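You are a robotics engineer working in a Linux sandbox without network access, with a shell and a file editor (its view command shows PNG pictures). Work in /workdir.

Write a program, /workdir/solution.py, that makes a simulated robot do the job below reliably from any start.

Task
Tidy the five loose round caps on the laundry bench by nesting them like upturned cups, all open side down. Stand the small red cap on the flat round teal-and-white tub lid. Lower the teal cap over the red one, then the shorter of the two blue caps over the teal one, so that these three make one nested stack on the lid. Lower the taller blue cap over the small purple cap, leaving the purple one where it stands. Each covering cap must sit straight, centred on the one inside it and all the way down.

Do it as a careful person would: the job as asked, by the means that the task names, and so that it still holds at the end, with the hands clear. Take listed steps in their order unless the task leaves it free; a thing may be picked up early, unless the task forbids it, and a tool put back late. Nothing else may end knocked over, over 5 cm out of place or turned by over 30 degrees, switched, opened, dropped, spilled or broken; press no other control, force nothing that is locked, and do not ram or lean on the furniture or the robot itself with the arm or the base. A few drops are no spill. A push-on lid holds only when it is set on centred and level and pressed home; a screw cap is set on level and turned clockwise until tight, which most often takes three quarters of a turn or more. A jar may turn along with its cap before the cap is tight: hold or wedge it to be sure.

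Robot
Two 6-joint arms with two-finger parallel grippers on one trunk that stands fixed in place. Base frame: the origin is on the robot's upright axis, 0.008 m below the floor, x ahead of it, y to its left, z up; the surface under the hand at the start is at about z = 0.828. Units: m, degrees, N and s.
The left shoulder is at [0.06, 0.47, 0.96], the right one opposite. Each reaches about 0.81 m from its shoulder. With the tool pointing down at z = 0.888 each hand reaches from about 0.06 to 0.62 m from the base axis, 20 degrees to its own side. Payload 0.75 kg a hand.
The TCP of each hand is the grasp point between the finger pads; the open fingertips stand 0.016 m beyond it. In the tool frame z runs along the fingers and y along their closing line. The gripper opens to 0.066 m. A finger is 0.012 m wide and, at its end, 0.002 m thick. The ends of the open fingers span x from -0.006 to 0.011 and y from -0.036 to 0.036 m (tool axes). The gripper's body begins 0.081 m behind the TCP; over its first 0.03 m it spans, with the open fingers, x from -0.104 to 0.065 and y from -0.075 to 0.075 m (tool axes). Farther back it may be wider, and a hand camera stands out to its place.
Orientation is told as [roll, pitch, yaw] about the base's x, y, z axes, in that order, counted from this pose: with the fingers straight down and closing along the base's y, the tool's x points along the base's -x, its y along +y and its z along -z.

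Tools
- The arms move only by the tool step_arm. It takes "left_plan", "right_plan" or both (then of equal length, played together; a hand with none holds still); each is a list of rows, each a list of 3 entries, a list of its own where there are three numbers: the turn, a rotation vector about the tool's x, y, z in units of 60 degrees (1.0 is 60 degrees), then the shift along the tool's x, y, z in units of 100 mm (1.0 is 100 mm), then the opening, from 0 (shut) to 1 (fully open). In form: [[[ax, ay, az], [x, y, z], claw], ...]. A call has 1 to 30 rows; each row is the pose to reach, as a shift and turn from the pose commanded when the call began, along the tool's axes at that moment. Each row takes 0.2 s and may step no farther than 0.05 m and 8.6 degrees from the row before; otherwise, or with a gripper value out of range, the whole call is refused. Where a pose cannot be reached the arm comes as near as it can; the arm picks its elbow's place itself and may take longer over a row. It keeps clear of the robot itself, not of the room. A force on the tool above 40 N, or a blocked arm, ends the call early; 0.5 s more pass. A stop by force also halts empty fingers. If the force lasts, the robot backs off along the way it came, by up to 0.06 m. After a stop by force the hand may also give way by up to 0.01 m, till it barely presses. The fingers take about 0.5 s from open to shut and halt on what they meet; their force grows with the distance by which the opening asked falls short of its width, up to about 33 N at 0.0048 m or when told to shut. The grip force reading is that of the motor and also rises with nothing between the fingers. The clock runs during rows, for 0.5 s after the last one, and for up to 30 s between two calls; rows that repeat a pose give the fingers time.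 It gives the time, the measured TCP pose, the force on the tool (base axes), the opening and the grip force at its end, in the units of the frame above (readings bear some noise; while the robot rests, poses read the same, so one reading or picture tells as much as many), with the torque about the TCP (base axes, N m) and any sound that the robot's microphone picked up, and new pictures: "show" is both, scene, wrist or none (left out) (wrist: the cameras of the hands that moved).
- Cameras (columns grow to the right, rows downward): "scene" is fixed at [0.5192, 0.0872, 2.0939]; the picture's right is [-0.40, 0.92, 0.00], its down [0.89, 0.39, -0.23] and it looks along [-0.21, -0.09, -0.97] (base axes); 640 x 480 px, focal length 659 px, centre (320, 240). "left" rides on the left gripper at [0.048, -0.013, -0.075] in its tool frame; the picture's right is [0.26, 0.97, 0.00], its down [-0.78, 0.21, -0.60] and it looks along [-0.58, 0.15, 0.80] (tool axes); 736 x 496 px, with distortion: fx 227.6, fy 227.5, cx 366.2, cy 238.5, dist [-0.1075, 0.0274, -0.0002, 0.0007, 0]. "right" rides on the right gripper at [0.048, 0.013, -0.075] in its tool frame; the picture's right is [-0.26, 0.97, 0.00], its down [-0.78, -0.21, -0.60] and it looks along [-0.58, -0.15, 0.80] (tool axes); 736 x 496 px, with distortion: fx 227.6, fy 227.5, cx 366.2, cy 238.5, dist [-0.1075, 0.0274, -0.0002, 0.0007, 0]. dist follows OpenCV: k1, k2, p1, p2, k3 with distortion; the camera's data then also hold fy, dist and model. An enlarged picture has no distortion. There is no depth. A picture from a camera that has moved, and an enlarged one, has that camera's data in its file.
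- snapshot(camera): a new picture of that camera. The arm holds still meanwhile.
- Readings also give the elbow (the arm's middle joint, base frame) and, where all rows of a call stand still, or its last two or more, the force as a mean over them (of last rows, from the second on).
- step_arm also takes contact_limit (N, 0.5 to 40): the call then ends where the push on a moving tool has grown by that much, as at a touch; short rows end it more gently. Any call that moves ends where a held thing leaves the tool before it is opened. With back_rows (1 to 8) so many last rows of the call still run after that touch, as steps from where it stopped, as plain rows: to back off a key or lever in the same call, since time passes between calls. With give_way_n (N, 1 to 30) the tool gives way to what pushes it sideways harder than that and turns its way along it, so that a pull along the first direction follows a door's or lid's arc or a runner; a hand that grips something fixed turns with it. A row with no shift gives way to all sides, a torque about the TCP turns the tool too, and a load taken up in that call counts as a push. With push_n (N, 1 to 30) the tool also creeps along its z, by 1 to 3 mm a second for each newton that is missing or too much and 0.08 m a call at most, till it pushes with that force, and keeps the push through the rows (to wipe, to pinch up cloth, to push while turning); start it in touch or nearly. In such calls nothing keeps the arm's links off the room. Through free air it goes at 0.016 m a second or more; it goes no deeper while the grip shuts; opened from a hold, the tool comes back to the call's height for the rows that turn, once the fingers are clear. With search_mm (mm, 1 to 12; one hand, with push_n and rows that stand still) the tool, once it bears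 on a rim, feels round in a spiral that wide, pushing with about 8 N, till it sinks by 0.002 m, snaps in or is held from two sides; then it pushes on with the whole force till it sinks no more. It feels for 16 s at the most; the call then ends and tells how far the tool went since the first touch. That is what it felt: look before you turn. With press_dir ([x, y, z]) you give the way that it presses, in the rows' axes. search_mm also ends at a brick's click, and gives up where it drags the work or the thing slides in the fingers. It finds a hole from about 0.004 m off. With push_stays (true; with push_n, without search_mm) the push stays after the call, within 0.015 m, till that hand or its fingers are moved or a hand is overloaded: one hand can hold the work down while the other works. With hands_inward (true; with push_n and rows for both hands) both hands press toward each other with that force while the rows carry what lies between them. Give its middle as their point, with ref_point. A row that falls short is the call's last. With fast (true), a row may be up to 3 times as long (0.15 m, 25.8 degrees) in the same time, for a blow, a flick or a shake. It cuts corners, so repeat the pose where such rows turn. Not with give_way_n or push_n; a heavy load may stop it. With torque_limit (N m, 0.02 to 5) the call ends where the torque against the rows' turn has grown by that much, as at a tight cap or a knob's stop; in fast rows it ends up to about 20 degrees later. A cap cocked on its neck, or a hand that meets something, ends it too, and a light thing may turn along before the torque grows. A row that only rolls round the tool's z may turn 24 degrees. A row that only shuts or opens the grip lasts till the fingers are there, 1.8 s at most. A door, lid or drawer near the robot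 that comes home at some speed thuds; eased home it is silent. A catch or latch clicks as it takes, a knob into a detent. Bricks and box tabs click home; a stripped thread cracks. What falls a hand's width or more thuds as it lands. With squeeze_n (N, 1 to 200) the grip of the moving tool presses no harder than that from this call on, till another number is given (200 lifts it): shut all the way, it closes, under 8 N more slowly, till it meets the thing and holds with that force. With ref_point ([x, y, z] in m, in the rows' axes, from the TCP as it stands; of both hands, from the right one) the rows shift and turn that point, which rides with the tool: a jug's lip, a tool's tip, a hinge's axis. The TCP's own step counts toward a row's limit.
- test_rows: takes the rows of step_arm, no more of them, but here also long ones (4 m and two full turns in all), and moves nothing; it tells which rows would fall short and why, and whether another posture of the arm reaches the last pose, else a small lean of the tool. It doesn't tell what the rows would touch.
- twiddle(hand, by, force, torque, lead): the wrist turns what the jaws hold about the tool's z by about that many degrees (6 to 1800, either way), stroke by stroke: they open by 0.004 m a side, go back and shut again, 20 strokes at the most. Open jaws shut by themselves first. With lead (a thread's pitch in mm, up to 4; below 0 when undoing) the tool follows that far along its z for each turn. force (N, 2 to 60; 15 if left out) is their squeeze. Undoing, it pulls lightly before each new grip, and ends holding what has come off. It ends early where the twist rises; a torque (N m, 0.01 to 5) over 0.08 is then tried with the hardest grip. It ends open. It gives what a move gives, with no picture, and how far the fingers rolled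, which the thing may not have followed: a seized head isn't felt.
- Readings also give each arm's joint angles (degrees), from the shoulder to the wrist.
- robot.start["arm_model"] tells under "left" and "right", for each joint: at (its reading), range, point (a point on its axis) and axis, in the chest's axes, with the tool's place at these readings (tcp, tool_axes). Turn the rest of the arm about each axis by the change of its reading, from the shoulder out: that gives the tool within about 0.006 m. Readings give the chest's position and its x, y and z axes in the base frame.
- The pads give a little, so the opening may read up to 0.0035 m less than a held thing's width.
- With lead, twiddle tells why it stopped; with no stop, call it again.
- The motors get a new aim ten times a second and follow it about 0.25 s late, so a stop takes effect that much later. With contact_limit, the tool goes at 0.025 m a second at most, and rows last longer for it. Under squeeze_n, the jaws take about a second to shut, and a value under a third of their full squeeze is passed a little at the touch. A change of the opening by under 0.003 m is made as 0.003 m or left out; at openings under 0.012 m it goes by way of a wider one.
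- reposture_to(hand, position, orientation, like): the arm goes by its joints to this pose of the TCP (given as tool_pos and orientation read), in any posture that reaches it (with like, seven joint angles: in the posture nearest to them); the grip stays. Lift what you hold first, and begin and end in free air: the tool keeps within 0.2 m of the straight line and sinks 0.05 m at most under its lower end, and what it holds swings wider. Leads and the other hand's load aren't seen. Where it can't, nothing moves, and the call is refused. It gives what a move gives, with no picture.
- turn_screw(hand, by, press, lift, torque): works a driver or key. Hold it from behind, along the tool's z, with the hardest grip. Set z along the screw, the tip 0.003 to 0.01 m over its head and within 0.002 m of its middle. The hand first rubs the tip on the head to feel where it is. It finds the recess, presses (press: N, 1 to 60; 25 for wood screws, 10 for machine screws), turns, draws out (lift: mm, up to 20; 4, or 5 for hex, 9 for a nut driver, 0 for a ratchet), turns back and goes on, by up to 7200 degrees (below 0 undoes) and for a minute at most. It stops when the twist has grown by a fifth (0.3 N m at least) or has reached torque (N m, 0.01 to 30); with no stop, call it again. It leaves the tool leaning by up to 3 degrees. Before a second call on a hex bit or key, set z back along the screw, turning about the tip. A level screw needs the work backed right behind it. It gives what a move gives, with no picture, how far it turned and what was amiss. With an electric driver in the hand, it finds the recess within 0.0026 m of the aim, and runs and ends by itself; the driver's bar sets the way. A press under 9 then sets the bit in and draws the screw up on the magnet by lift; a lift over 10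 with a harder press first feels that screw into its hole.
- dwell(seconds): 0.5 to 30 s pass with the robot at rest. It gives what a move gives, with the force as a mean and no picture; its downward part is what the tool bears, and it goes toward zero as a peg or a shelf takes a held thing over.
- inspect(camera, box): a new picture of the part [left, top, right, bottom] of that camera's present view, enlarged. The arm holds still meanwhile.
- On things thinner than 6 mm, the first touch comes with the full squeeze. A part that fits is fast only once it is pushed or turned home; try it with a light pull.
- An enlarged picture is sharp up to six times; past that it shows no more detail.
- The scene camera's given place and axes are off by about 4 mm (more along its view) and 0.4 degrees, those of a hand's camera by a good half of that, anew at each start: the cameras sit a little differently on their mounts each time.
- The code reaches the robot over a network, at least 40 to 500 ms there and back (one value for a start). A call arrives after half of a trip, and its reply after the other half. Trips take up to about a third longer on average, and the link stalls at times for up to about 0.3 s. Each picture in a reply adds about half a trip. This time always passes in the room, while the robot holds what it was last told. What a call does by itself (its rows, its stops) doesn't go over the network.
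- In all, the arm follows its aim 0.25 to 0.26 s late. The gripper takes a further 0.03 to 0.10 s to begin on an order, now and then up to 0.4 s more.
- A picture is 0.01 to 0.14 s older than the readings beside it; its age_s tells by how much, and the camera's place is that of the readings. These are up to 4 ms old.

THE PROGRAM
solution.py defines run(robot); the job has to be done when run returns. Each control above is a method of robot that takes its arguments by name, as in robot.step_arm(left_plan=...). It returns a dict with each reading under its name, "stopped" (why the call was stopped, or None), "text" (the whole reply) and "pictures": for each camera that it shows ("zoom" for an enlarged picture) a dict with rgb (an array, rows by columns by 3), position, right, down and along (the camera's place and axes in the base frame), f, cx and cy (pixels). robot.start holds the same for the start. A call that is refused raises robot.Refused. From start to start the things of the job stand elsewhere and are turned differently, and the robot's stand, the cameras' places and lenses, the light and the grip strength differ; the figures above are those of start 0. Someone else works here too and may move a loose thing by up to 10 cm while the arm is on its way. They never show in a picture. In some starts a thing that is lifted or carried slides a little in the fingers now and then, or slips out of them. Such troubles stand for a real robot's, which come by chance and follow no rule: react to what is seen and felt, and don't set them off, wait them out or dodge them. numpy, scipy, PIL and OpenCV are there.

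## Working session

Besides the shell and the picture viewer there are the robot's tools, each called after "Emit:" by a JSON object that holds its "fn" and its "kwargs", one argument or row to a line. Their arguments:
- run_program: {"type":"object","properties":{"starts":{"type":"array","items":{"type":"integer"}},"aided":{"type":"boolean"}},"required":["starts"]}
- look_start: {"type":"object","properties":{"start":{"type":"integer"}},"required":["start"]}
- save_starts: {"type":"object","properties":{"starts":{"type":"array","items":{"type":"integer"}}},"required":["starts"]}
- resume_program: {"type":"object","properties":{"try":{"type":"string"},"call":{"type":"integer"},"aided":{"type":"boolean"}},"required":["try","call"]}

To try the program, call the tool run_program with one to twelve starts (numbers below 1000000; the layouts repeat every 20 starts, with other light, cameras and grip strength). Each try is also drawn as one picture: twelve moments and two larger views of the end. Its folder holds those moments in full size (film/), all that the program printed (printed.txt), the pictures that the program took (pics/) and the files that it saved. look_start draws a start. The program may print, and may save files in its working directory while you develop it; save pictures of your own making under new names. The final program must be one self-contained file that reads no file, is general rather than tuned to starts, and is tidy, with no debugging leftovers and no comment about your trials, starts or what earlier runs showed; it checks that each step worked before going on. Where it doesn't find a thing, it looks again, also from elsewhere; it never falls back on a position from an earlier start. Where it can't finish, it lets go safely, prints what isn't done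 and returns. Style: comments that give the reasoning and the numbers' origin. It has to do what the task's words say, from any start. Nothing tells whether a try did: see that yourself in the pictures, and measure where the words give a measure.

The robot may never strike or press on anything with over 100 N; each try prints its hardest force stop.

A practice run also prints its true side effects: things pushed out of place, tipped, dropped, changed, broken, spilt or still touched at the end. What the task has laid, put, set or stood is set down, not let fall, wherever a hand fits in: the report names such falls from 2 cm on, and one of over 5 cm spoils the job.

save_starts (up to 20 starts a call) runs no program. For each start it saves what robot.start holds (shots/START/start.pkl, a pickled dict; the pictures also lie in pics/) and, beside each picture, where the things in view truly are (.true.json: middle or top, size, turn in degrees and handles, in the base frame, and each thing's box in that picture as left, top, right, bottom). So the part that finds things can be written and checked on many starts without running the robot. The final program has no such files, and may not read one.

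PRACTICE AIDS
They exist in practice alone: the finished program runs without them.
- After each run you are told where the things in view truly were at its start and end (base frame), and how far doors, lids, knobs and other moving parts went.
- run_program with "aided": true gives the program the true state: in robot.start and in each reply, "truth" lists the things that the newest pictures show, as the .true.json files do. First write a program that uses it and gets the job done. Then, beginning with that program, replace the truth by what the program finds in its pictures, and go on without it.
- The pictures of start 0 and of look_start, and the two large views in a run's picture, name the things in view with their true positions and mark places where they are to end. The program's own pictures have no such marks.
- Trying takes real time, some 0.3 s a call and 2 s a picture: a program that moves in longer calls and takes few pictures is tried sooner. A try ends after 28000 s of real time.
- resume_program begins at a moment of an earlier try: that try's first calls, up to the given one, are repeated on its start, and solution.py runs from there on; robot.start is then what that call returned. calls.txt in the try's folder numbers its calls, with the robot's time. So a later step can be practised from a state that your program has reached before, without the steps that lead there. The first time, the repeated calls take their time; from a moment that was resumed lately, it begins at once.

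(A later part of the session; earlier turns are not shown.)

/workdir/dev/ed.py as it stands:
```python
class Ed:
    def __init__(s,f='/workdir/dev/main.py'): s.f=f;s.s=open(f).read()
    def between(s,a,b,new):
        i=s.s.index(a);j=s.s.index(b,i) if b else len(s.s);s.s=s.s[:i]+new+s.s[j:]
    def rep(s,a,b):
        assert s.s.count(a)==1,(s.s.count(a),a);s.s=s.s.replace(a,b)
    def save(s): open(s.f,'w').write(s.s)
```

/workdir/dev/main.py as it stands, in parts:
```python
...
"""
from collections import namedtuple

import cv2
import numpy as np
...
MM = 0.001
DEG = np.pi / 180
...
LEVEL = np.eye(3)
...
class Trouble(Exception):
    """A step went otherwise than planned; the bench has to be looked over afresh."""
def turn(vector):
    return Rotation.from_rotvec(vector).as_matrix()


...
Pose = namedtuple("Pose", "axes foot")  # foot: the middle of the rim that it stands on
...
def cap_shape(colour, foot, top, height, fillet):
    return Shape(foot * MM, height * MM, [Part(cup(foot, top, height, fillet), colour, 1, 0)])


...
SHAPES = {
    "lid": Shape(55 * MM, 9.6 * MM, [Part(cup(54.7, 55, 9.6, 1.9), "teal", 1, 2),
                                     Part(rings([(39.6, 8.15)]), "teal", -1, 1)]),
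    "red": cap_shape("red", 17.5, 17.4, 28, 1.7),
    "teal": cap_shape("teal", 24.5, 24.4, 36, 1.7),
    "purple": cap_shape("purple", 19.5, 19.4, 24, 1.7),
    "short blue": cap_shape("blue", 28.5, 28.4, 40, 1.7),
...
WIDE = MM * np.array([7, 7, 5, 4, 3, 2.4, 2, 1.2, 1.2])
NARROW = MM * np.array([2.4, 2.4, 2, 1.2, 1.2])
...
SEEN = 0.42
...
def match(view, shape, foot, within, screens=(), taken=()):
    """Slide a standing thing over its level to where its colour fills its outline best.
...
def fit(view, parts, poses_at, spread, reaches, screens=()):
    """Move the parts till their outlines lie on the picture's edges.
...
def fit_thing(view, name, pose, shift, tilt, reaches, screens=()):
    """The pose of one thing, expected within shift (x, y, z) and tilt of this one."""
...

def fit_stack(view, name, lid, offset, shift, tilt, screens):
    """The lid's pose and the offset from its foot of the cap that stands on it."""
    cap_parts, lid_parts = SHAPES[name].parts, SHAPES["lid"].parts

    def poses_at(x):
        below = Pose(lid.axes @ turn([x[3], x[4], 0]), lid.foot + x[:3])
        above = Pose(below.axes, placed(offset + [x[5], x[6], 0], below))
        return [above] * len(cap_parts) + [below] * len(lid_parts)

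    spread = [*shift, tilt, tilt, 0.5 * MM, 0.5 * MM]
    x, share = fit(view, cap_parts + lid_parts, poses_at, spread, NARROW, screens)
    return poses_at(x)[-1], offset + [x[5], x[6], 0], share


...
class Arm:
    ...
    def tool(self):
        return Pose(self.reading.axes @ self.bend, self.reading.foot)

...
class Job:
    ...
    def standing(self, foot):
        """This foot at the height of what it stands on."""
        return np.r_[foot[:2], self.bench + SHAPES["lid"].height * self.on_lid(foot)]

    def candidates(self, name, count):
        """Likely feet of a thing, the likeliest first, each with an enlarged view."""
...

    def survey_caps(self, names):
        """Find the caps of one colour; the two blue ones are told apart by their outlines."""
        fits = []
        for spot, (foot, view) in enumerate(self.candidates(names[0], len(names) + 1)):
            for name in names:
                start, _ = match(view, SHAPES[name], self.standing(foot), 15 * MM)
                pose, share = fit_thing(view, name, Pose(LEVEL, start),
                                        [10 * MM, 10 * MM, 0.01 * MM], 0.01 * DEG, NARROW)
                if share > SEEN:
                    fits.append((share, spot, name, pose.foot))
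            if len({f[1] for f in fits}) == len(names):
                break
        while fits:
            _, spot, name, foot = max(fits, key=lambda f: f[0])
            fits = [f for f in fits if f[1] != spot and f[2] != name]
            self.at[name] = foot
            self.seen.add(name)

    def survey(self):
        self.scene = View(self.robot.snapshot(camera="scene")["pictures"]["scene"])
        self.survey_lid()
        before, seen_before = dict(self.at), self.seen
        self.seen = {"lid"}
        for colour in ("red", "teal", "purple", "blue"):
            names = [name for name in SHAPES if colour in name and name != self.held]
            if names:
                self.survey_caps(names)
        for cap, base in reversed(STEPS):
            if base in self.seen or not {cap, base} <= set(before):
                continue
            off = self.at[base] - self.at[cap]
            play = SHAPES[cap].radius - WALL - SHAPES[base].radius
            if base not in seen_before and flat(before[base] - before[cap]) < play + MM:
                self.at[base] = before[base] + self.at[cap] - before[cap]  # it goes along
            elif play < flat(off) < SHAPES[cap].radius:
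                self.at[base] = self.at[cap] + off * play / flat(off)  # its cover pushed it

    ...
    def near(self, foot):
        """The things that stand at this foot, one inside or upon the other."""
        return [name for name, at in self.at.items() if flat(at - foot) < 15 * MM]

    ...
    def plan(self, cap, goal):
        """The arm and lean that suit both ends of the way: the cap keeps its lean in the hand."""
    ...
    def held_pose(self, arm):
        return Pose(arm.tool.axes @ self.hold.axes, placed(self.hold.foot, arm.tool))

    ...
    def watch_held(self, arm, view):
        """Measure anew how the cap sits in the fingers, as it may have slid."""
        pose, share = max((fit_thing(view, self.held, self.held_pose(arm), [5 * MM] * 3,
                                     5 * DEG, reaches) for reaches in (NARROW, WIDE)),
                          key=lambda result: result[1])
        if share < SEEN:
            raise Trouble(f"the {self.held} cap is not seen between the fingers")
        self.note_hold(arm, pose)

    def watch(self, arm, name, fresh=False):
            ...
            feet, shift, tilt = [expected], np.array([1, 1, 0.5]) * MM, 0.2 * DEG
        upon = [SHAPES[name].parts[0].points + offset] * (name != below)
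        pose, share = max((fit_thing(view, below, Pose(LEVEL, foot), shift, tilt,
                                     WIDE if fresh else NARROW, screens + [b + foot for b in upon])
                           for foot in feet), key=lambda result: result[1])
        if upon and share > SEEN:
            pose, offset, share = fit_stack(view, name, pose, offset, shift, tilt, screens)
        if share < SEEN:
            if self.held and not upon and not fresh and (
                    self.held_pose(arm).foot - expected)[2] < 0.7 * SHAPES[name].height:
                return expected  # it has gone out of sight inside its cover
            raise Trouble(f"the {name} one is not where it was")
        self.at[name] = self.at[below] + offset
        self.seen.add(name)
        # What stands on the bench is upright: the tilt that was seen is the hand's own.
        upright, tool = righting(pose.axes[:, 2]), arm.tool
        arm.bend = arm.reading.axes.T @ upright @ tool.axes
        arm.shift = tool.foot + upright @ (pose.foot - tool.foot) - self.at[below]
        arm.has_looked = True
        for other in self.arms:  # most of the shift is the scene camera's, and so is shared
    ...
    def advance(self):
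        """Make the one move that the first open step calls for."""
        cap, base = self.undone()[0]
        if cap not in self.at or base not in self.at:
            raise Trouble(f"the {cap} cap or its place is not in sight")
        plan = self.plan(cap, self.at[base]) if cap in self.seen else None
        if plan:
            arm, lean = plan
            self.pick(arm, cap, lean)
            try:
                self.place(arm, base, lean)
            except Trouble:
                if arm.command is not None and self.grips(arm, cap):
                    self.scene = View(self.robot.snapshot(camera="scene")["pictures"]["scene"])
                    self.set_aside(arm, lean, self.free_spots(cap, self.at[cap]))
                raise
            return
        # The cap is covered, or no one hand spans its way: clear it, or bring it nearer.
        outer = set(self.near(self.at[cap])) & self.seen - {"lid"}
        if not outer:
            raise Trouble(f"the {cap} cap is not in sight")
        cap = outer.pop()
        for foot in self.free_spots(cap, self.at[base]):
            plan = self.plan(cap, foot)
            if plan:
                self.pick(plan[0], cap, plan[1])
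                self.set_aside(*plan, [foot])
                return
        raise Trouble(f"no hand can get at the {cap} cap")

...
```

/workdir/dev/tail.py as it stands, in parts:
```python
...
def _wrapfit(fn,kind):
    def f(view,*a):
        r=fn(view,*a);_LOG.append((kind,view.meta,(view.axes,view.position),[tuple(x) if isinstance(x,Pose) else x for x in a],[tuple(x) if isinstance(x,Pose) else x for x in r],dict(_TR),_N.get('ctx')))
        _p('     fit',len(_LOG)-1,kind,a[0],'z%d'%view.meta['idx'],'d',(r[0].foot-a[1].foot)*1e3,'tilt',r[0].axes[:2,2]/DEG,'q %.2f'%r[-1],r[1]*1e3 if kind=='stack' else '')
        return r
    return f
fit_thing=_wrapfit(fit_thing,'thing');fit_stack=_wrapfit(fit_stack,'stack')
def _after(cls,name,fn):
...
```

```bash
cd /workdir && python - <<'E'
import sys;sys.path.insert(0,'dev')
from ed import Ed
e=Ed()
e.rep('cap_shape("purple", 19.5, 19.4, 24, 1.7)','cap_shape("purple", 19.7, 19.3, 24, 1.7)')
e.rep("from collections import namedtuple\n","from collections import namedtuple\nfrom itertools import permutations\n")
e.rep('''def fit_stack(view, name, lid, offset''','''def fit_held(view, name, pose, jaws, reaches):
    """The pose of a cap between jaws that close along this line.

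    The thin wall of the tall cap gives by 3 % there, which would pass for 3 mm of depth.
    """
    def pose_at(x):
        return Pose(pose.axes @ turn([x[3], x[4], 0]), pose.foot + x[:3])

    def squashed(x):
        axes, foot = pose_at(x)
        return [Pose(axes - x[5] * np.outer(jaws, jaws) @ axes, foot)]

    x, share = fit(view, SHAPES[name].parts, squashed, [5 * MM] * 3 + [5 * DEG] * 2 + [0.01],
                   np.r_[reaches, NARROW[2:]])
    return pose_at(x), share


def fit_stack(view, name, lid, offset''')
e.between("    def survey_caps(self, names):","    def survey(self):",'''    def survey_caps(self, names):
        """Find the caps of one colour; the two blue ones are told apart by their outlines."""
        spots = []
        for foot, view in self.candidates(names[0], len(names) + 1):
            fits = {}
            for name in names:
                start, _ = match(view, SHAPES[name], self.standing(foot), 15 * MM)
                fits[name] = fit_thing(view, name, Pose(LEVEL, start),
                                       [10 * MM, 10 * MM, 0.01 * MM], 0.01 * DEG, NARROW)
            if max(share for _, share in fits.values()) > SEEN:
                spots.append(fits)
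            if len(spots) == len(names):
                break
        # From straight above, one blue cap passes for the other, so they are judged together.
        order = max(permutations(names, len(spots)),
                    key=lambda order: sum(fits[name][1] for name, fits in zip(order, spots)))
        for name, fits in zip(order, spots):
            self.at[name] = fits[name][0].foot
            self.seen.add(name)

''')
e.rep('''        pose, share = max((fit_thing(view, self.held, self.held_pose(arm), [5 * MM] * 3,
                                     5 * DEG, reaches) for reaches in (NARROW, WIDE)),
                          key=lambda result: result[1])
''','''        pose, share = max((fit_held(view, self.held, self.held_pose(arm), arm.tool.axes[:, 1],
                                    reaches) for reaches in (NARROW, WIDE)),
                          key=lambda result: result[1])
''')
e.rep('''            if self.held and not upon and not fresh and (
                    self.held_pose(arm).foot - expected)[2] < 0.7 * SHAPES[name].height:
                return expected  # it has gone out of sight inside its cover
''','''            if self.held and below != "lid" and not fresh:
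                return expected  # it has gone out of sight under its cover
''')
e.rep('''        plan = self.plan(cap, self.at[base]) if cap in self.seen else None
''','''        plan = self.plan(cap, self.at[base]) if {cap, base} <= self.seen else None
''')
e.rep('''        # The cap is covered, or no one hand spans its way: clear it, or bring it nearer.
        outer = set(self.near(self.at[cap])) & self.seen - {"lid"}
        if not outer:
            raise Trouble(f"the {cap} cap is not in sight")
''','''        # One of the two is covered, or no one hand spans the way: clear it, or come nearer.
        wanted = cap if base in self.seen else base
        outer = set(self.near(self.at[wanted])) & self.seen - {"lid"}
        if not outer:
            raise Trouble(f"the {wanted} cap is not in sight")
''')
e.save()
e=Ed('/workdir/dev/tail.py');e.rep("fit_stack=_wrapfit(fit_stack,'stack')","fit_stack=_wrapfit(fit_stack,'stack');fit_held=_wrapfit(fit_held,'held')");e.save()
E
cat dev/main.py dev/tail.py > solution.py; python -c "import solution"
```

```text
(no output)
```

Emit:
{"fn": "run_program", "kwargs": {
  "starts": [1,2,10,11,12,13,14,15,16,17,18,19],
  "aided": true
}}

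```text
start 1: the program ran to its end; ended at 340 s after 176 calls; force stops 0; side effects: none; picture: runs/010_start1/film.png
truly, at the start (base frame, m): lid middle [0.303, 0.154, 0.836], turned -86.0 degrees; lid middle [0.411, 0.051, 0.827], turned -86.0 degrees; lid middle [0.399, 0.221, 0.84], turned -86.0 degrees; lid middle [0.453, -0.116, 0.842], turned -86.0 degrees; lid middle [0.347, -0.184, 0.848], turned -86.0 degrees; lid middle [0.319, -0.065, 0.834], turned -86.0 degrees
truly, at the end (base frame, m): lid middle [0.41, 0.051, 0.846], turned -84.0 degrees; lid middle [0.411, 0.051, 0.827], turned -86.0 degrees; lid middle [0.409, 0.051, 0.85], turned -100.0 degrees; lid middle [0.409, 0.051, 0.852], turned -72.0 degrees; lid middle [0.318, -0.065, 0.848], turned -74.0 degrees; lid middle [0.319, -0.065, 0.834], turned -86.0 degrees; plastic hanger middle [0.603, 0.481, 0.825], turned -86.0 degrees; sponge middle [0.577, -0.523, 0.839]; fan swing button middle [0.614, -0.411, 0.838], slid to -0.0 (shut 0.0, open 0.002); fan remote middle [0.63, -0.419, 0.83], turned -91.0 degrees; fan speed button middle [0.639, -0.411, 0.838], slid to -0.0 (shut 0.0, open 0.002); drying rack remote middle [0.624, -0.334, 0.83], turned -82.0 degrees; fan remote power button middle [0.664, -0.412, 0.838], slid to -0.0 (shut 0.0, open 0.002); clothes peg middle [0.692, -0.528, 0.827], turned -11.0 degrees; peg jaw middle [0.698, -0.522, 0.827], turned to -0.0 degrees (shut 0.0, open 16.0)
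truly, parts that move: fan swing button slides from 0 (shut) to 2 (open) mm: -0 at the start, -0 to -0 on the way, -0 at the end; fan speed button slides from 0 (shut) to 2 (open) mm: -0 at the start, -0 to -0 on the way, -0 at the end; fan remote power button slides from 0 (shut) to 2 (open) mm: -0 at the start, -0 to -0 on the way, -0 at the end; peg jaw turns from 0 (shut) to 16 (open) degrees: -0 at the start, -0 to -0 on the way, -0 at the end; rack up button slides from 0 (shut) to 2 (open) mm: -0 at the start, -0 to -0 on the way, -0 at the end; rack down button slides from 0 (shut) to 2 (open) mm: -0 at the start, -0 to -0 on the way, -0 at the end; rack stop button slides from 0 (shut) to 2 (open) mm: -0 at the start, -0 to -0 on the way, -0 at the end
["off [('red', 1.2), ('teal', 0.9), ('short blue', 0.2), ('tall blue', 1.5)]"] plans 4 zooms 70 cpu 15

start 2: the program ran to its end; ended at 303 s after 199 calls; force stops 0; side effects: none; picture: runs/010_start2/film.png
truly, at the start (base frame, m): lid middle [0.372, 0.197, 0.833], turned -92.0 degrees; lid middle [0.469, 0.085, 0.824], turned -92.0 degrees; lid middle [0.474, 0.255, 0.837], turned -92.0 degrees; lid middle [0.494, -0.086, 0.839], turned -92.0 degrees; lid middle [0.383, -0.143, 0.845], turned -92.0 degrees; lid middle [0.366, -0.023, 0.831], turned -92.0 degrees; plastic hanger middle [0.703, 0.493, 0.822], turned -92.0 degrees; rack stop button middle [0.652, -0.312, 0.834], slid to -0.0 (shut 0.0, open 0.002); drying rack remote middle [0.643, -0.32, 0.826], turned -88.0 degrees
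truly, at the end (base frame, m): lid middle [0.47, 0.084, 0.842], turned -94.0 degrees; lid middle [0.47, 0.084, 0.824], turned -92.0 degrees; lid middle [0.47, 0.084, 0.846], turned -104.0 degrees; lid middle [0.47, 0.083, 0.848], turned -103.0 degrees; lid middle [0.365, -0.022, 0.845], turned -81.0 degrees; lid middle [0.366, -0.023, 0.831], turned -92.0 degrees; sponge middle [0.578, -0.504, 0.835]; fan swing button middle [0.626, -0.396, 0.834], slid to -0.0 (shut 0.0, open 0.002); fan remote middle [0.641, -0.405, 0.826], turned -97.0 degrees; fan speed button middle [0.65, -0.398, 0.834], slid to -0.0 (shut 0.0, open 0.002); plastic hanger middle [0.703, 0.493, 0.822], turned -92.0 degrees; rack down button middle [0.627, -0.313, 0.834], slid to -0.0 (shut 0.0, open 0.002); drying rack remote middle [0.643, -0.32, 0.826], turned -88.0 degrees; rack stop button middle [0.652, -0.312, 0.834], slid to -0.0 (shut 0.0, open 0.002); clothes peg middle [0.691, -0.52, 0.824], turned -17.0 degrees; peg jaw middle [0.698, -0.514, 0.824], turned to -0.0 degrees (shut 0.0, open 16.0)
truly, parts that move: rack stop button slides from 0 (shut) to 2 (open) mm: -0 at the start, -0 to -0 on the way, -0 at the end; peg jaw turns from 0 (shut) to 16 (open) degrees: -0 at the start, -0 to -0 on the way, -0 at the end; fan swing button slides from 0 (shut) to 2 (open) mm: -0 at the start, -0 to -0 on the way, -0 at the end; rack light button slides from 0 (shut) to 2 (open) mm: -0 at the start, -0 to -0 on the way, -0 at the end; fan speed button slides from 0 (shut) to 2 (open) mm: -0 at the start, -0 to -0 on the way, -0 at the end; rack down button slides from 0 (shut) to 2 (open) mm: -0 at the start, -0 to -0 on the way, -0 at the end; fan remote power button slides from 0 (shut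) to 2 (open) mm: -0 at the start, -0 to -0 on the way, -0 at the end
["off [('red', 0.8), ('teal', 0.5), ('short blue', 1.4), ('tall blue', 0.8)]"] plans 4 zooms 74 cpu 16

start 10: the program ran to its end; ended at 318 s after 211 calls; force stops 0; side effects: none; picture: runs/010_start10/film.png
truly, at the start (base frame, m): lid middle [0.373, 0.129, 0.834], turned -84.0 degrees; lid middle [0.484, 0.031, 0.825], turned -84.0 degrees; lid middle [0.466, 0.2, 0.838], turned -84.0 degrees; lid middle [0.532, -0.135, 0.84], turned -84.0 degrees; lid middle [0.429, -0.207, 0.846], turned -84.0 degrees; lid middle [0.396, -0.089, 0.832], turned -84.0 degrees
truly, at the end (base frame, m): lid middle [0.483, 0.03, 0.844], turned -81.0 degrees; lid middle [0.483, 0.03, 0.825], turned -84.0 degrees; lid middle [0.483, 0.03, 0.848], turned -96.0 degrees; lid middle [0.483, 0.03, 0.85], turned -70.0 degrees; lid middle [0.396, -0.089, 0.846], turned -71.0 degrees; lid middle [0.396, -0.089, 0.832], turned -84.0 degrees; plastic hanger middle [0.661, 0.467, 0.823], turned -84.0 degrees; sponge middle [0.67, -0.538, 0.837]; rack light button middle [0.669, -0.347, 0.836], slid to -0.0 (shut 0.0, open 0.002); rack down button middle [0.693, -0.342, 0.836], slid to -0.0 (shut 0.0, open 0.002)
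truly, parts that move: rack light button slides from 0 (shut) to 2 (open) mm: -0 at the start, -0 to -0 on the way, -0 at the end; rack down button slides from 0 (shut) to 2 (open) mm: -0 at the start, -0 to -0 on the way, -0 at the end; fan swing button slides from 0 (shut) to 2 (open) mm: -0 at the start, -0 to -0 on the way, -0 at the end; rack stop button slides from 0 (shut) to 2 (open) mm: -0 at the start, -0 to -0 on the way, -0 at the end; rack up button slides from 0 (shut) to 2 (open) mm: -0 at the start, -0 to -0 on the way, -0 at the end
["off [('red', 0.5), ('teal', 0.6), ('short blue', 0.6), ('tall blue', 0.5)]"] plans 4 zooms 76 cpu 16

start 11: the program ran to its end; ended at 330 s after 208 calls; force stops 0; side effects: none; picture: runs/010_start11/film.png
truly, at the start (base frame, m): lid middle [0.371, 0.146, 0.827], turned -94.0 degrees; lid middle [0.463, 0.029, 0.818], turned -94.0 degrees; lid middle [0.476, 0.198, 0.831], turned -94.0 degrees; lid middle [0.48, -0.143, 0.833], turned -94.0 degrees; lid middle [0.366, -0.195, 0.839], turned -94.0 degrees; lid middle [0.355, -0.073, 0.825], turned -94.0 degrees; plastic hanger middle [0.716, 0.426, 0.816], turned -94.0 degrees
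truly, at the end (base frame, m): lid middle [0.463, 0.028, 0.837], turned -95.0 degrees; lid middle [0.463, 0.029, 0.818], turned -94.0 degrees; lid middle [0.463, 0.028, 0.841], turned -108.0 degrees; lid middle [0.463, 0.028, 0.843], turned -82.0 degrees; lid middle [0.354, -0.073, 0.839], turned -84.0 degrees; lid middle [0.355, -0.073, 0.825], turned -94.0 degrees; sponge middle [0.544, -0.564, 0.83]; rack light button middle [0.577, -0.376, 0.829], slid to -0.0 (shut 0.0, open 0.002); fan swing button middle [0.597, -0.458, 0.829], slid to -0.0 (shut 0.0, open 0.002); fan remote middle [0.611, -0.469, 0.821], turned -99.0 degrees; rack down button middle [0.602, -0.376, 0.829], slid to -0.0 (shut 0.0, open 0.002); fan speed button middle [0.622, -0.462, 0.829], slid to -0.0 (shut 0.0, open 0.002); drying rack remote middle [0.618, -0.384, 0.821], turned -90.0 degrees; rack stop button middle [0.627, -0.376, 0.829], slid to -0.0 (shut 0.0, open 0.002); fan remote power button middle [0.646, -0.466, 0.829], slid to -0.0 (shut 0.0, open 0.002); rack up button middle [0.652, -0.376, 0.829], slid to -0.0 (shut 0.0, open 0.002)
truly, parts that move: rack light button slides from 0 (shut) to 2 (open) mm: -0 at the start, -0 to -0 on the way, -0 at the end; fan swing button slides from 0 (shut) to 2 (open) mm: -0 at the start, -0 to -0 on the way, -0 at the end; rack down button slides from 0 (shut) to 2 (open) mm: -0 at the start, -0 to -0 on the way, -0 at the end; fan speed button slides from 0 (shut) to 2 (open) mm: -0 at the start, -0 to -0 on the way, -0 at the end; rack stop button slides from 0 (shut) to 2 (open) mm: -0 at the start, -0 to -0 on the way, -0 at the end; fan remote power button slides from 0 (shut) to 2 (open) mm: -0 at the start, -0 to -0 on the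 way, -0 at the end; rack up button slides from 0 (shut) to 2 (open) mm: -0 at the start, -0 to -0 on the way, -0 at the end
["off [('red', 0.9), ('teal', 0.5), ('short blue', 0.8), ('tall blue', 0.7)]"] plans 4 zooms 74 cpu 15

start 12: the program ran to its end; ended at 351 s after 199 calls; force stops 0; side effects: none; picture: runs/010_start12/film.png
truly, at the start (base frame, m): lid middle [0.327, 0.175, 0.837], turned -85.0 degrees; lid middle [0.436, 0.075, 0.827], turned -85.0 degrees; lid middle [0.421, 0.244, 0.841], turned -85.0 degrees; lid middle [0.482, -0.092, 0.843], turned -85.0 degrees; lid middle [0.378, -0.162, 0.849], turned -85.0 degrees; lid middle [0.347, -0.044, 0.835], turned -85.0 degrees; plastic hanger middle [0.619, 0.509, 0.826], turned -85.0 degrees; hand towel middle [0.747, 0.142, 0.825], its own corners [[0.524, 0.273, 0.826], [0.56, -0.026, 0.826], [0.96, 0.016, 0.827], [0.925, 0.316, 0.826]], 100% lying open
truly, at the end (base frame, m): lid middle [0.437, 0.074, 0.846], turned -85.0 degrees; lid middle [0.437, 0.074, 0.827], turned -85.0 degrees; lid middle [0.436, 0.074, 0.85], turned -100.0 degrees; lid middle [0.436, 0.074, 0.852], turned -71.0 degrees; lid middle [0.347, -0.044, 0.849], turned -69.0 degrees; plastic hanger middle [0.619, 0.509, 0.826], turned -85.0 degrees; sponge middle [0.615, -0.496, 0.839]; fan swing button middle [0.65, -0.383, 0.838], slid to -0.0 (shut 0.0, open 0.002); fan remote middle [0.666, -0.391, 0.83], turned -90.0 degrees; rack down button middle [0.641, -0.301, 0.838], slid to -0.0 (shut 0.0, open 0.002); drying rack remote middle [0.658, -0.306, 0.83], turned -81.0 degrees; rack stop button middle [0.665, -0.297, 0.838], slid to -0.0 (shut 0.0, open 0.002)
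truly, parts that move: rack down button slides from 0 (shut) to 2 (open) mm: -0 at the start, -0 to -0 on the way, -0 at the end; rack stop button slides from 0 (shut) to 2 (open) mm: -0 at the start, -0 to -0 on the way, -0 at the end; fan swing button slides from 0 (shut) to 2 (open) mm: -0 at the start, -0 to -0 on the way, -0 at the end; fan speed button slides from 0 (shut) to 2 (open) mm: -0 at the start, -0 to -0 on the way, -0 at the end; fan remote power button slides from 0 (shut) to 2 (open) mm: -0 at the start, -0 to -0 on the way, -0 at the end; rack up button slides from 0 (shut) to 2 (open) mm: -0 at the start, -0 to -0 on the way, -0 at the end
["off [('red', 0.6), ('teal', 1.2), ('short blue', 0.4), ('tall blue', 0.7)]"] plans 4 zooms 73 cpu 15

start 13: the program ran to its end; ended at 307 s after 204 calls; force stops 0; side effects: none; picture: runs/010_start13/film.png
truly, at the start (base frame, m): lid middle [0.369, 0.143, 0.844], turned -91.0 degrees; lid middle [0.467, 0.031, 0.835], turned -91.0 degrees; lid middle [0.47, 0.201, 0.848], turned -91.0 degrees; lid middle [0.493, -0.14, 0.85], turned -91.0 degrees; lid middle [0.382, -0.197, 0.856], turned -91.0 degrees; lid middle [0.364, -0.077, 0.842], turned -91.0 degrees; rack light button middle [0.602, -0.367, 0.846], slid to -0.0 (shut 0.0, open 0.002); rack down button middle [0.627, -0.366, 0.846], slid to -0.0 (shut 0.0, open 0.002); rack stop button middle [0.652, -0.364, 0.846], slid to -0.0 (shut 0.0, open 0.002)
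truly, at the end (base frame, m): lid middle [0.467, 0.031, 0.853], turned -92.0 degrees; lid middle [0.467, 0.031, 0.835], turned -91.0 degrees; lid middle [0.467, 0.032, 0.857], turned -101.0 degrees; lid middle [0.466, 0.032, 0.859], turned -77.0 degrees; lid middle [0.364, -0.077, 0.856], turned -79.0 degrees; lid middle [0.364, -0.077, 0.842], turned -91.0 degrees; sponge middle [0.579, -0.557, 0.846]; rack light button middle [0.602, -0.367, 0.846], slid to -0.0 (shut 0.0, open 0.002); fan swing button middle [0.626, -0.448, 0.846], slid to -0.0 (shut 0.0, open 0.002); rack down button middle [0.627, -0.366, 0.846], slid to -0.0 (shut 0.0, open 0.002); fan remote middle [0.641, -0.458, 0.837], turned -96.0 degrees; fan speed button middle [0.651, -0.451, 0.846], slid to -0.0 (shut 0.0, open 0.002); plastic hanger middle [0.698, 0.441, 0.833], turned -91.0 degrees; drying rack remote middle [0.643, -0.373, 0.837], turned -87.0 degrees; rack stop button middle [0.652, -0.364, 0.846], slid to -0.0 (shut 0.0, open 0.002); rack up button middle [0.677, -0.363, 0.846], slid to -0.0 (shut 0.0, open 0.002)
truly, parts that move: rack light button slides from 0 (shut) to 2 (open) mm: -0 at the start, -0 to -0 on the way, -0 at the end; rack down button slides from 0 (shut) to 2 (open) mm: -0 at the start, -0 to -0 on the way, -0 at the end; rack stop button slides from 0 (shut) to 2 (open) mm: -0 at the start, -0 to -0 on the way, -0 at the end; fan swing button slides from 0 (shut) to 2 (open) mm: -0 at the start, -0 to -0 on the way, -0 at the end; fan speed button slides from 0 (shut) to 2 (open) mm: -0 at the start, -0 to -0 on the way, -0 at the end; rack up button slides from 0 (shut) to 2 (open) mm: -0 at the start, -0 to -0 on the way, -0 at the end; fan remote power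 button slides from 0 (shut) to 2 (open) mm: -0 at the start, -0 to -0 on the way, -0 at the end
["off [('red', 0.7), ('teal', 0.9), ('short blue', 1.1), ('tall blue', 0.5)]"] plans 4 zooms 71 cpu 15

start 14: the program ran to its end; ended at 195 s after 204 calls; force stops 0; side effects: none; picture: runs/010_start14/film.png
truly, at the start (base frame, m): lid middle [0.318, 0.149, 0.825], turned -88.0 degrees; lid middle [0.422, 0.042, 0.816], turned -88.0 degrees; lid middle [0.416, 0.212, 0.829], turned -88.0 degrees; lid middle [0.458, -0.127, 0.831], turned -88.0 degrees; lid middle [0.35, -0.19, 0.837], turned -88.0 degrees; lid middle [0.326, -0.071, 0.823], turned -88.0 degrees; plastic hanger middle [0.629, 0.465, 0.815], turned -88.0 degrees; rack light button middle [0.58, -0.347, 0.827], slid to -0.0 (shut 0.0, open 0.002); rack down button middle [0.604, -0.345, 0.827], slid to -0.0 (shut 0.0, open 0.002); rack stop button middle [0.629, -0.342, 0.827], slid to -0.0 (shut 0.0, open 0.002); drying rack remote middle [0.621, -0.351, 0.819], turned -84.0 degrees; rack up button middle [0.654, -0.339, 0.827], slid to -0.0 (shut 0.0, open 0.002)
truly, at the end (base frame, m): lid middle [0.428, 0.047, 0.835], turned -87.0 degrees; lid middle [0.427, 0.048, 0.816], turned -89.0 degrees; lid middle [0.428, 0.048, 0.839], turned -98.0 degrees; lid middle [0.458, -0.127, 0.831], turned -88.0 degrees; lid middle [0.35, -0.19, 0.837], turned -88.0 degrees; lid middle [0.326, -0.071, 0.823], turned -88.0 degrees; sponge middle [0.568, -0.538, 0.828]; plastic hanger middle [0.629, 0.465, 0.815], turned -88.0 degrees; rack light button middle [0.58, -0.347, 0.827], slid to -0.0 (shut 0.0, open 0.002); fan swing button middle [0.609, -0.427, 0.827],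 slid to -0.0 (shut 0.0, open 0.002); rack down button middle [0.604, -0.345, 0.827], slid to -0.0 (shut 0.0, open 0.002); fan remote middle [0.624, -0.436, 0.819], turned -93.0 degrees; fan speed button middle [0.634, -0.428, 0.827], slid to -0.0 (shut 0.0, open 0.002); drying rack remote middle [0.621, -0.351, 0.819], turned -84.0 degrees; rack stop button middle [0.629, -0.342, 0.827], slid to -0.0 (shut 0.0, open 0.002); fan remote power button middle [0.659, -0.43, 0.827], slid to -0.0 (shut 0.0, open 0.002)
truly, parts that move: rack light button slides from 0 (shut) to 2 (open) mm: -0 at the start, -0 to -0 on the way, -0 at the end; rack down button slides from 0 (shut) to 2 (open) mm: -0 at the start, -0 to -0 on the way, -0 at the end; rack stop button slides from 0 (shut) to 2 (open) mm: -0 at the start, -0 to -0 on the way, -0 at the end; rack up button slides from 0 (shut) to 2 (open) mm: -0 at the start, -0 to -0 on the way, -0 at the end; fan swing button slides from 0 (shut) to 2 (open) mm: -0 at the start, -0 to -0 on the way, -0 at the end; fan speed button slides from 0 (shut) to 2 (open) mm: -0 at the start, -0 to -0 on the way, -0 at the end; fan remote power button slides from 0 (shut) to 2 (open) mm: -0 at the start, -0 to -0 on the way, -0 at the end
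Looking again: the red cap is not in sight
Looking again: the red cap is not in sight
Looking again: the red cap is not in sight
Looking again: the teal one is not where it was
Looking again: the red cap is not in sight
Looking again: the red cap is not in sight
Looking again: the red cap is not in sight
Looking again: the red cap is not in sight
Looking again: the red cap is not in sight
Looking again: the red cap is not in sight
Looking again: the red cap is not in sight
Looking again: the red cap is not in sight
Looking again: the red cap is not in sight
Not done: the red cap is not seated on the lid one.
Not done: the teal cap is not seated on the red one.
Not done: the short blue cap is not seated on the teal one.
Not done: the tall blue cap is not seated on the purple one.
["off [('red', 9.3), ('teal', 5.1), ('short blue', 174.9), ('tall blue', 122.1)]"] plans 3 zooms 121 cpu 23

start 15: the program ran to its end; ended at 285 s after 191 calls; force stops 0; side effects: none; picture: runs/010_start15/film.png
truly, at the start (base frame, m): lid middle [0.352, 0.187, 0.836], turned -87.0 degrees; lid middle [0.458, 0.083, 0.827], turned -87.0 degrees; lid middle [0.448, 0.253, 0.84], turned -87.0 degrees; lid middle [0.498, -0.085, 0.842], turned -87.0 degrees; lid middle [0.392, -0.151, 0.848], turned -87.0 degrees; lid middle [0.365, -0.032, 0.834], turned -87.0 degrees
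truly, at the end (base frame, m): lid middle [0.459, 0.083, 0.845], turned -86.0 degrees; lid middle [0.458, 0.083, 0.827], turned -87.0 degrees; lid middle [0.459, 0.082, 0.849], turned -101.0 degrees; lid middle [0.46, 0.081, 0.851], turned -92.0 degrees; lid middle [0.364, -0.032, 0.848], turned -75.0 degrees; lid middle [0.365, -0.032, 0.834], turned -87.0 degrees; plastic hanger middle [0.656, 0.51, 0.825], turned -87.0 degrees; sponge middle [0.617, -0.494, 0.838]; fan swing button middle [0.655, -0.382, 0.838], slid to -0.0 (shut 0.0, open 0.002); fan remote middle [0.671, -0.39, 0.829], turned -92.0 degrees; drying rack remote middle [0.666, -0.305, 0.829], turned -83.0 degrees
truly, parts that move: fan swing button slides from 0 (shut) to 2 (open) mm: -0 at the start, -0 to -0 on the way, -0 at the end; fan speed button slides from 0 (shut) to 2 (open) mm: -0 at the start, -0 to -0 on the way, -0 at the end; fan remote power button slides from 0 (shut) to 2 (open) mm: -0 at the start, -0 to -0 on the way, -0 at the end; rack up button slides from 0 (shut) to 2 (open) mm: -0 at the start, -0 to -0 on the way, -0 at the end; rack stop button slides from 0 (shut) to 2 (open) mm: -0 at the start, -0 to -0 on the way, -0 at the end; rack light button slides from 0 (shut) to 2 (open) mm: -0 at the start, -0 to -0 on the way, -0 at the end; rack down button slides from 0 (shut) to 2 (open) mm: -0 at the start, -0 to -0 on the way, -0 at the end
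["off [('red', 0.9), ('teal', 1.1), ('short blue', 1.1), ('tall blue', 1.3)]"] plans 4 zooms 72 cpu 16

start 16: the program crashed; ended at 385 s after 233 calls; force stops 11, the hardest at 40 N; side effects: none; picture: runs/010_start16/film.png
truly, at the start (base frame, m): lid middle [0.34, 0.211, 0.838], turned -87.0 degrees; lid middle [0.446, 0.107, 0.829], turned -87.0 degrees; lid middle [0.437, 0.277, 0.842], turned -87.0 degrees; lid middle [0.485, -0.061, 0.844], turned -87.0 degrees; lid middle [0.378, -0.127, 0.85], turned -87.0 degrees; lid middle [0.352, -0.008, 0.836], turned -87.0 degrees
truly, at the end (base frame, m): lid middle [0.446, 0.106, 0.847], turned -88.0 degrees; lid middle [0.446, 0.107, 0.829], turned -87.0 degrees; lid middle [0.445, 0.106, 0.851], turned -103.0 degrees; lid middle [0.485, -0.061, 0.844], turned -87.0 degrees; lid middle [0.378, -0.127, 0.85], turned -87.0 degrees; lid middle [0.352, -0.008, 0.836], turned -87.0 degrees; sponge middle [0.602, -0.471, 0.84]; sock middle [0.774, -0.158, 0.829], its own corners (two of the hem, then the upper outer ends) [[0.625, -0.037, 0.833], [0.712, -0.224, 0.826], [0.959, -0.234, 0.827], [0.955, -0.153, 0.828]], the middle of its top edge [0.725, -0.14, 0.826], 100% lying open; fan swing button middle [0.641, -0.359, 0.839], slid to -0.0 (shut 0.0, open 0.002); fan remote middle [0.656, -0.368, 0.831], turned -92.0 degrees; hand towel middle [0.759, 0.161, 0.827], its own corners [[0.541, 0.301, 0.827], [0.565, 0.001, 0.827], [0.967, 0.028, 0.828], [0.943, 0.328, 0.828]], 100% lying open; clothes peg middle [0.716, -0.478, 0.829], turned -12.0 degrees
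truly, parts that move: fan swing button slides from 0 (shut) to 2 (open) mm: -0 at the start, -0 to -0 on the way, -0 at the end; fan speed button slides from 0 (shut) to 2 (open) mm: -0 at the start, -0 to -0 on the way, -0 at the end; fan remote power button slides from 0 (shut) to 2 (open) mm: -0 at the start, -0 to -0 on the way, -0 at the end; rack up button slides from 0 (shut) to 2 (open) mm: -0 at the start, -0 to -0 on the way, -0 at the end
pped in row 5 (left hand): the force on the tool passed its limit at 40 N (the readings are from after the stop); the commanded pose is now the measured one
Looking again: the left arm stopped: stopped in row 4 (left hand): the force on the tool passed its limit at 40 N (the readings are from after the stop); the commanded pose is now the measured one
Looking again: the left arm stopped: stopped in row 5 (left hand): the force on the tool passed its limit at 40 N (the readings are from after the stop); the commanded pose is now the measured one
Looking again: the left arm stopped: stopped in row 5 (left hand): the force on the tool passed its limit at 40 N (the readings are from after the stop); the commanded pose is now the measured one
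Looking again: the left arm stopped: stopped in row 5 (left hand): the force on the tool passed its limit at 40 N (the readings are from after the stop); the commanded pose is now the measured one
Looking again: the left arm stopped: stopped in row 5 (left hand): the force on the tool passed its limit at 40 N (the readings are from after the stop); the commanded pose is now the measured one
Looking again: the left arm stopped: stopped in row 3 (left hand): the force on the tool passed its limit at 40 N (the readings are from after the stop); the commanded pose is now the measured one
Looking again: the left arm stopped: stopped in row 5 (left hand): the force on the tool passed its limit at 40 N (the readings are from after the stop); the commanded pose is now the measured one
["off [('red', 0.8), ('teal', 1.1), ('short blue', 172.2), ('tall blue', 122.1)]"] plans 13 zooms 88 cpu 22
Traceback (most recent call last):
  File "solution.py", line 1074, in run
    try:_run(_Spy(robot))
        ~~~~^^^^^^^^^^^^^
  File "solution.py", line 1013, in run
    job.work()
    ~~~~~~~~^^
  File "solution.py", line 1002, in work
    self.withdraw(arm)
    ~~~~~~~~~~~~~^^^^^
  File "solution.py", line 961, in withdraw
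    arm.move(arm.home, TOOL_DOWN, FAST)
    ~~~~~~~~^^^^^^^^^^^^^^^^^^^^^^^^^^^
  File "solution.py", line 535, in move
    joints, lead, commands = before, self.command - before, []
                                     ~~~~~~~~~~~~~^~~~~~~~
TypeError: unsupported operand type(s) for -: 'NoneType' and 'float'

start 17: the program ran to its end; ended at 364 s after 200 calls; force stops 0; side effects: none; picture: runs/010_start17/film.png
truly, at the start (base frame, m): lid middle [0.343, 0.126, 0.836], turned -94.0 degrees; lid middle [0.435, 0.009, 0.827], turned -94.0 degrees; lid middle [0.447, 0.179, 0.84], turned -94.0 degrees; lid middle [0.453, -0.163, 0.842], turned -94.0 degrees; lid middle [0.339, -0.215, 0.848], turned -94.0 degrees; lid middle [0.327, -0.093, 0.834], turned -94.0 degrees; plastic hanger middle [0.686, 0.407, 0.825], turned -94.0 degrees; drying rack remote middle [0.591, -0.403, 0.83], turned -90.0 degrees
truly, at the end (base frame, m): lid middle [0.435, 0.008, 0.846], turned -95.0 degrees; lid middle [0.435, 0.008, 0.827], turned -94.0 degrees; lid middle [0.435, 0.007, 0.85], turned -108.0 degrees; lid middle [0.435, 0.007, 0.852], turned -80.0 degrees; lid middle [0.327, -0.093, 0.848], turned -82.0 degrees; lid middle [0.327, -0.093, 0.834], turned -94.0 degrees; sponge middle [0.518, -0.583, 0.839]; rack light button middle [0.55, -0.395, 0.838], slid to -0.0 (shut 0.0, open 0.002); fan swing button middle [0.57, -0.477, 0.838], slid to -0.0 (shut 0.0, open 0.002); rack down button middle [0.575, -0.395, 0.838], slid to -0.0 (shut 0.0, open 0.002); fan remote middle [0.585, -0.488, 0.83], turned -99.0 degrees; fan speed button middle [0.595, -0.481, 0.838], slid to -0.0 (shut 0.0, open 0.002); drying rack remote middle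 [0.591, -0.403, 0.83], turned -90.0 degrees; rack stop button middle [0.6, -0.395, 0.838], slid to -0.0 (shut 0.0, open 0.002); fan remote power button middle [0.62, -0.485, 0.838], slid to -0.0 (shut 0.0, open 0.002); rack up button middle [0.625, -0.395, 0.838], slid to -0.0 (shut 0.0, open 0.002)
truly, parts that move: peg jaw turns from 0 (shut) to 16 (open) degrees: -0 at the start, -0 to -0 on the way, -0 at the end; rack light button slides from 0 (shut) to 2 (open) mm: -0 at the start, -0 to -0 on the way, -0 at the end; fan swing button slides from 0 (shut) to 2 (open) mm: -0 at the start, -0 to -0 on the way, -0 at the end; rack down button slides from 0 (shut) to 2 (open) mm: -0 at the start, -0 to -0 on the way, -0 at the end; fan speed button slides from 0 (shut) to 2 (open) mm: -0 at the start, -0 to -0 on the way, -0 at the end; rack stop button slides from 0 (shut) to 2 (open) mm: -0 at the start, -0 to -0 on the way, -0 at the end; fan remote power button slides from 0 (shut) to 2 (open) mm: -0 at the start, -0 to -0 on the way, -0 at the end; rack up button slides from 0 (shut) to 2 (open) mm: -0 at the start, -0 to -0 on the way, -0 at the end
["off [('red', 0.5), ('teal', 0.7), ('short blue', 1.1), ('tall blue', 0.8)]"] plans 4 zooms 73 cpu 15

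start 18: the program ran to its end; ended at 370 s after 200 calls; force stops 0; side effects: none; picture: runs/010_start18/film.png
truly, at the start (base frame, m): lid middle [0.285, 0.152, 0.827], turned -89.0 degrees; lid middle [0.387, 0.044, 0.818], turned -89.0 degrees; lid middle [0.384, 0.214, 0.831], turned -89.0 degrees; lid middle [0.42, -0.125, 0.833], turned -89.0 degrees; lid middle [0.312, -0.188, 0.839], turned -89.0 degrees; lid middle [0.289, -0.068, 0.825], turned -89.0 degrees; drying rack remote middle [0.58, -0.352, 0.821], turned -85.0 degrees
truly, at the end (base frame, m): lid middle [0.387, 0.043, 0.837], turned -86.0 degrees; lid middle [0.388, 0.044, 0.818], turned -89.0 degrees; lid middle [0.387, 0.043, 0.841], turned -102.0 degrees; lid middle [0.386, 0.043, 0.843], turned -75.0 degrees; lid middle [0.29, -0.068, 0.839], turned -77.0 degrees; lid middle [0.289, -0.068, 0.825], turned -89.0 degrees; sponge middle [0.524, -0.538, 0.829]; plastic hanger middle [0.601, 0.463, 0.816], turned -89.0 degrees; fan swing button middle [0.566, -0.428, 0.829], slid to -0.0 (shut 0.0, open 0.002); rack light button middle [0.538, -0.348, 0.829], slid to -0.0 (shut 0.0, open 0.002); fan remote middle [0.582, -0.437, 0.821], turned -94.0 degrees; rack down button middle [0.563, -0.346, 0.829], slid to -0.0 (shut 0.0, open 0.002); fan speed button middle [0.591, -0.43, 0.829], slid to -0.0 (shut 0.0, open 0.002); drying rack remote middle [0.58, -0.352, 0.821], turned -85.0 degrees; rack stop button middle [0.588, -0.344, 0.829], slid to -0.0 (shut 0.0, open 0.002); fan remote power button middle [0.616, -0.432, 0.829], slid to -0.0 (shut 0.0, open 0.002)
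truly, parts that move: fan speed button slides from 0 (shut) to 2 (open) mm: -0 at the start, -0 to -0 on the way, -0 at the end; peg jaw turns from 0 (shut) to 16 (open) degrees: -0 at the start, -0 to -0 on the way, -0 at the end; fan swing button slides from 0 (shut) to 2 (open) mm: -0 at the start, -0 to -0 on the way, -0 at the end; rack light button slides from 0 (shut) to 2 (open) mm: -0 at the start, -0 to -0 on the way, -0 at the end; rack down button slides from 0 (shut) to 2 (open) mm: -0 at the start, -0 to -0 on the way, -0 at the end; rack stop button slides from 0 (shut) to 2 (open) mm: -0 at the start, -0 to -0 on the way, -0 at the end; fan remote power button slides from 0 (shut) to 2 (open) mm: -0 at the start, -0 to -0 on the way, -0 at the end; rack up button slides from 0 (shut) to 2 (open) mm: -0 at the start, -0 to -0 on the way, -0 at the end
["off [('red', 0.9), ('teal', 0.7), ('short blue', 1.2), ('tall blue', 1.5)]"] plans 4 zooms 73 cpu 15

start 19: the program ran to its end; ended at 398 s after 253 calls; force stops 0; side effects: none; picture: runs/010_start19/film.png
truly, at the start (base frame, m): lid middle [0.353, 0.217, 0.83], turned -94.0 degrees; lid middle [0.445, 0.099, 0.821], turned -94.0 degrees; lid middle [0.458, 0.269, 0.834], turned -94.0 degrees; lid middle [0.462, -0.072, 0.836], turned -94.0 degrees; lid middle [0.348, -0.124, 0.842], turned -94.0 degrees; lid middle [0.337, -0.003, 0.828], turned -94.0 degrees
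truly, at the end (base frame, m): lid middle [0.445, 0.098, 0.84], turned -98.0 degrees; lid middle [0.445, 0.099, 0.821], turned -94.0 degrees; lid middle [0.444, 0.098, 0.844], turned -111.0 degrees; lid middle [0.445, 0.098, 0.846], turned -82.0 degrees; lid middle [0.337, -0.002, 0.842], turned -85.0 degrees; lid middle [0.337, -0.003, 0.828], turned -94.0 degrees; sponge middle [0.526, -0.493, 0.833]; fan swing button middle [0.579, -0.388, 0.832], slid to -0.0 (shut 0.0, open 0.002); fan remote middle [0.593, -0.398, 0.824], turned -99.0 degrees; fan speed button middle [0.603, -0.392, 0.832], slid to -0.0 (shut 0.0, open 0.002); fan remote power button middle [0.628, -0.396, 0.832], slid to -0.0 (shut 0.0, open 0.002); drying rack remote middle [0.599, -0.313, 0.824], turned -90.0 degrees; clothes peg middle [0.639, -0.515, 0.821], turned -19.0 degrees; peg jaw middle [0.645, -0.51, 0.821], turned to -0.0 degrees (shut 0.0, open 16.0); plastic hanger middle [0.698, 0.497, 0.819], turned -94.0 degrees; rack up button middle [0.633, -0.306, 0.832], slid to -0.0 (shut 0.0, open 0.002)
truly, parts that move: peg jaw turns from 0 (shut) to 16 (open) degrees: -0 at the start, -0 to -0 on the way, -0 at the end; fan swing button slides from 0 (shut) to 2 (open) mm: -0 at the start, -0 to -0 on the way, -0 at the end; fan speed button slides from 0 (shut) to 2 (open) mm: -0 at the start, -0 to -0 on the way, -0 at the end; fan remote power button slides from 0 (shut) to 2 (open) mm: -0 at the start, -0 to -0 on the way, -0 at the end; rack stop button slides from 0 (shut) to 2 (open) mm: -0 at the start, -0 to -0 on the way, -0 at the end; rack up button slides from 0 (shut) to 2 (open) mm: -0 at the start, -0 to -0 on the way, -0 at the end
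Looking again: the teal one is out of reach
["off [('red', 0.9), ('teal', 0.4), ('short blue', 0.6), ('tall blue', 0.9)]"] plans 5 zooms 87 cpu 18
```

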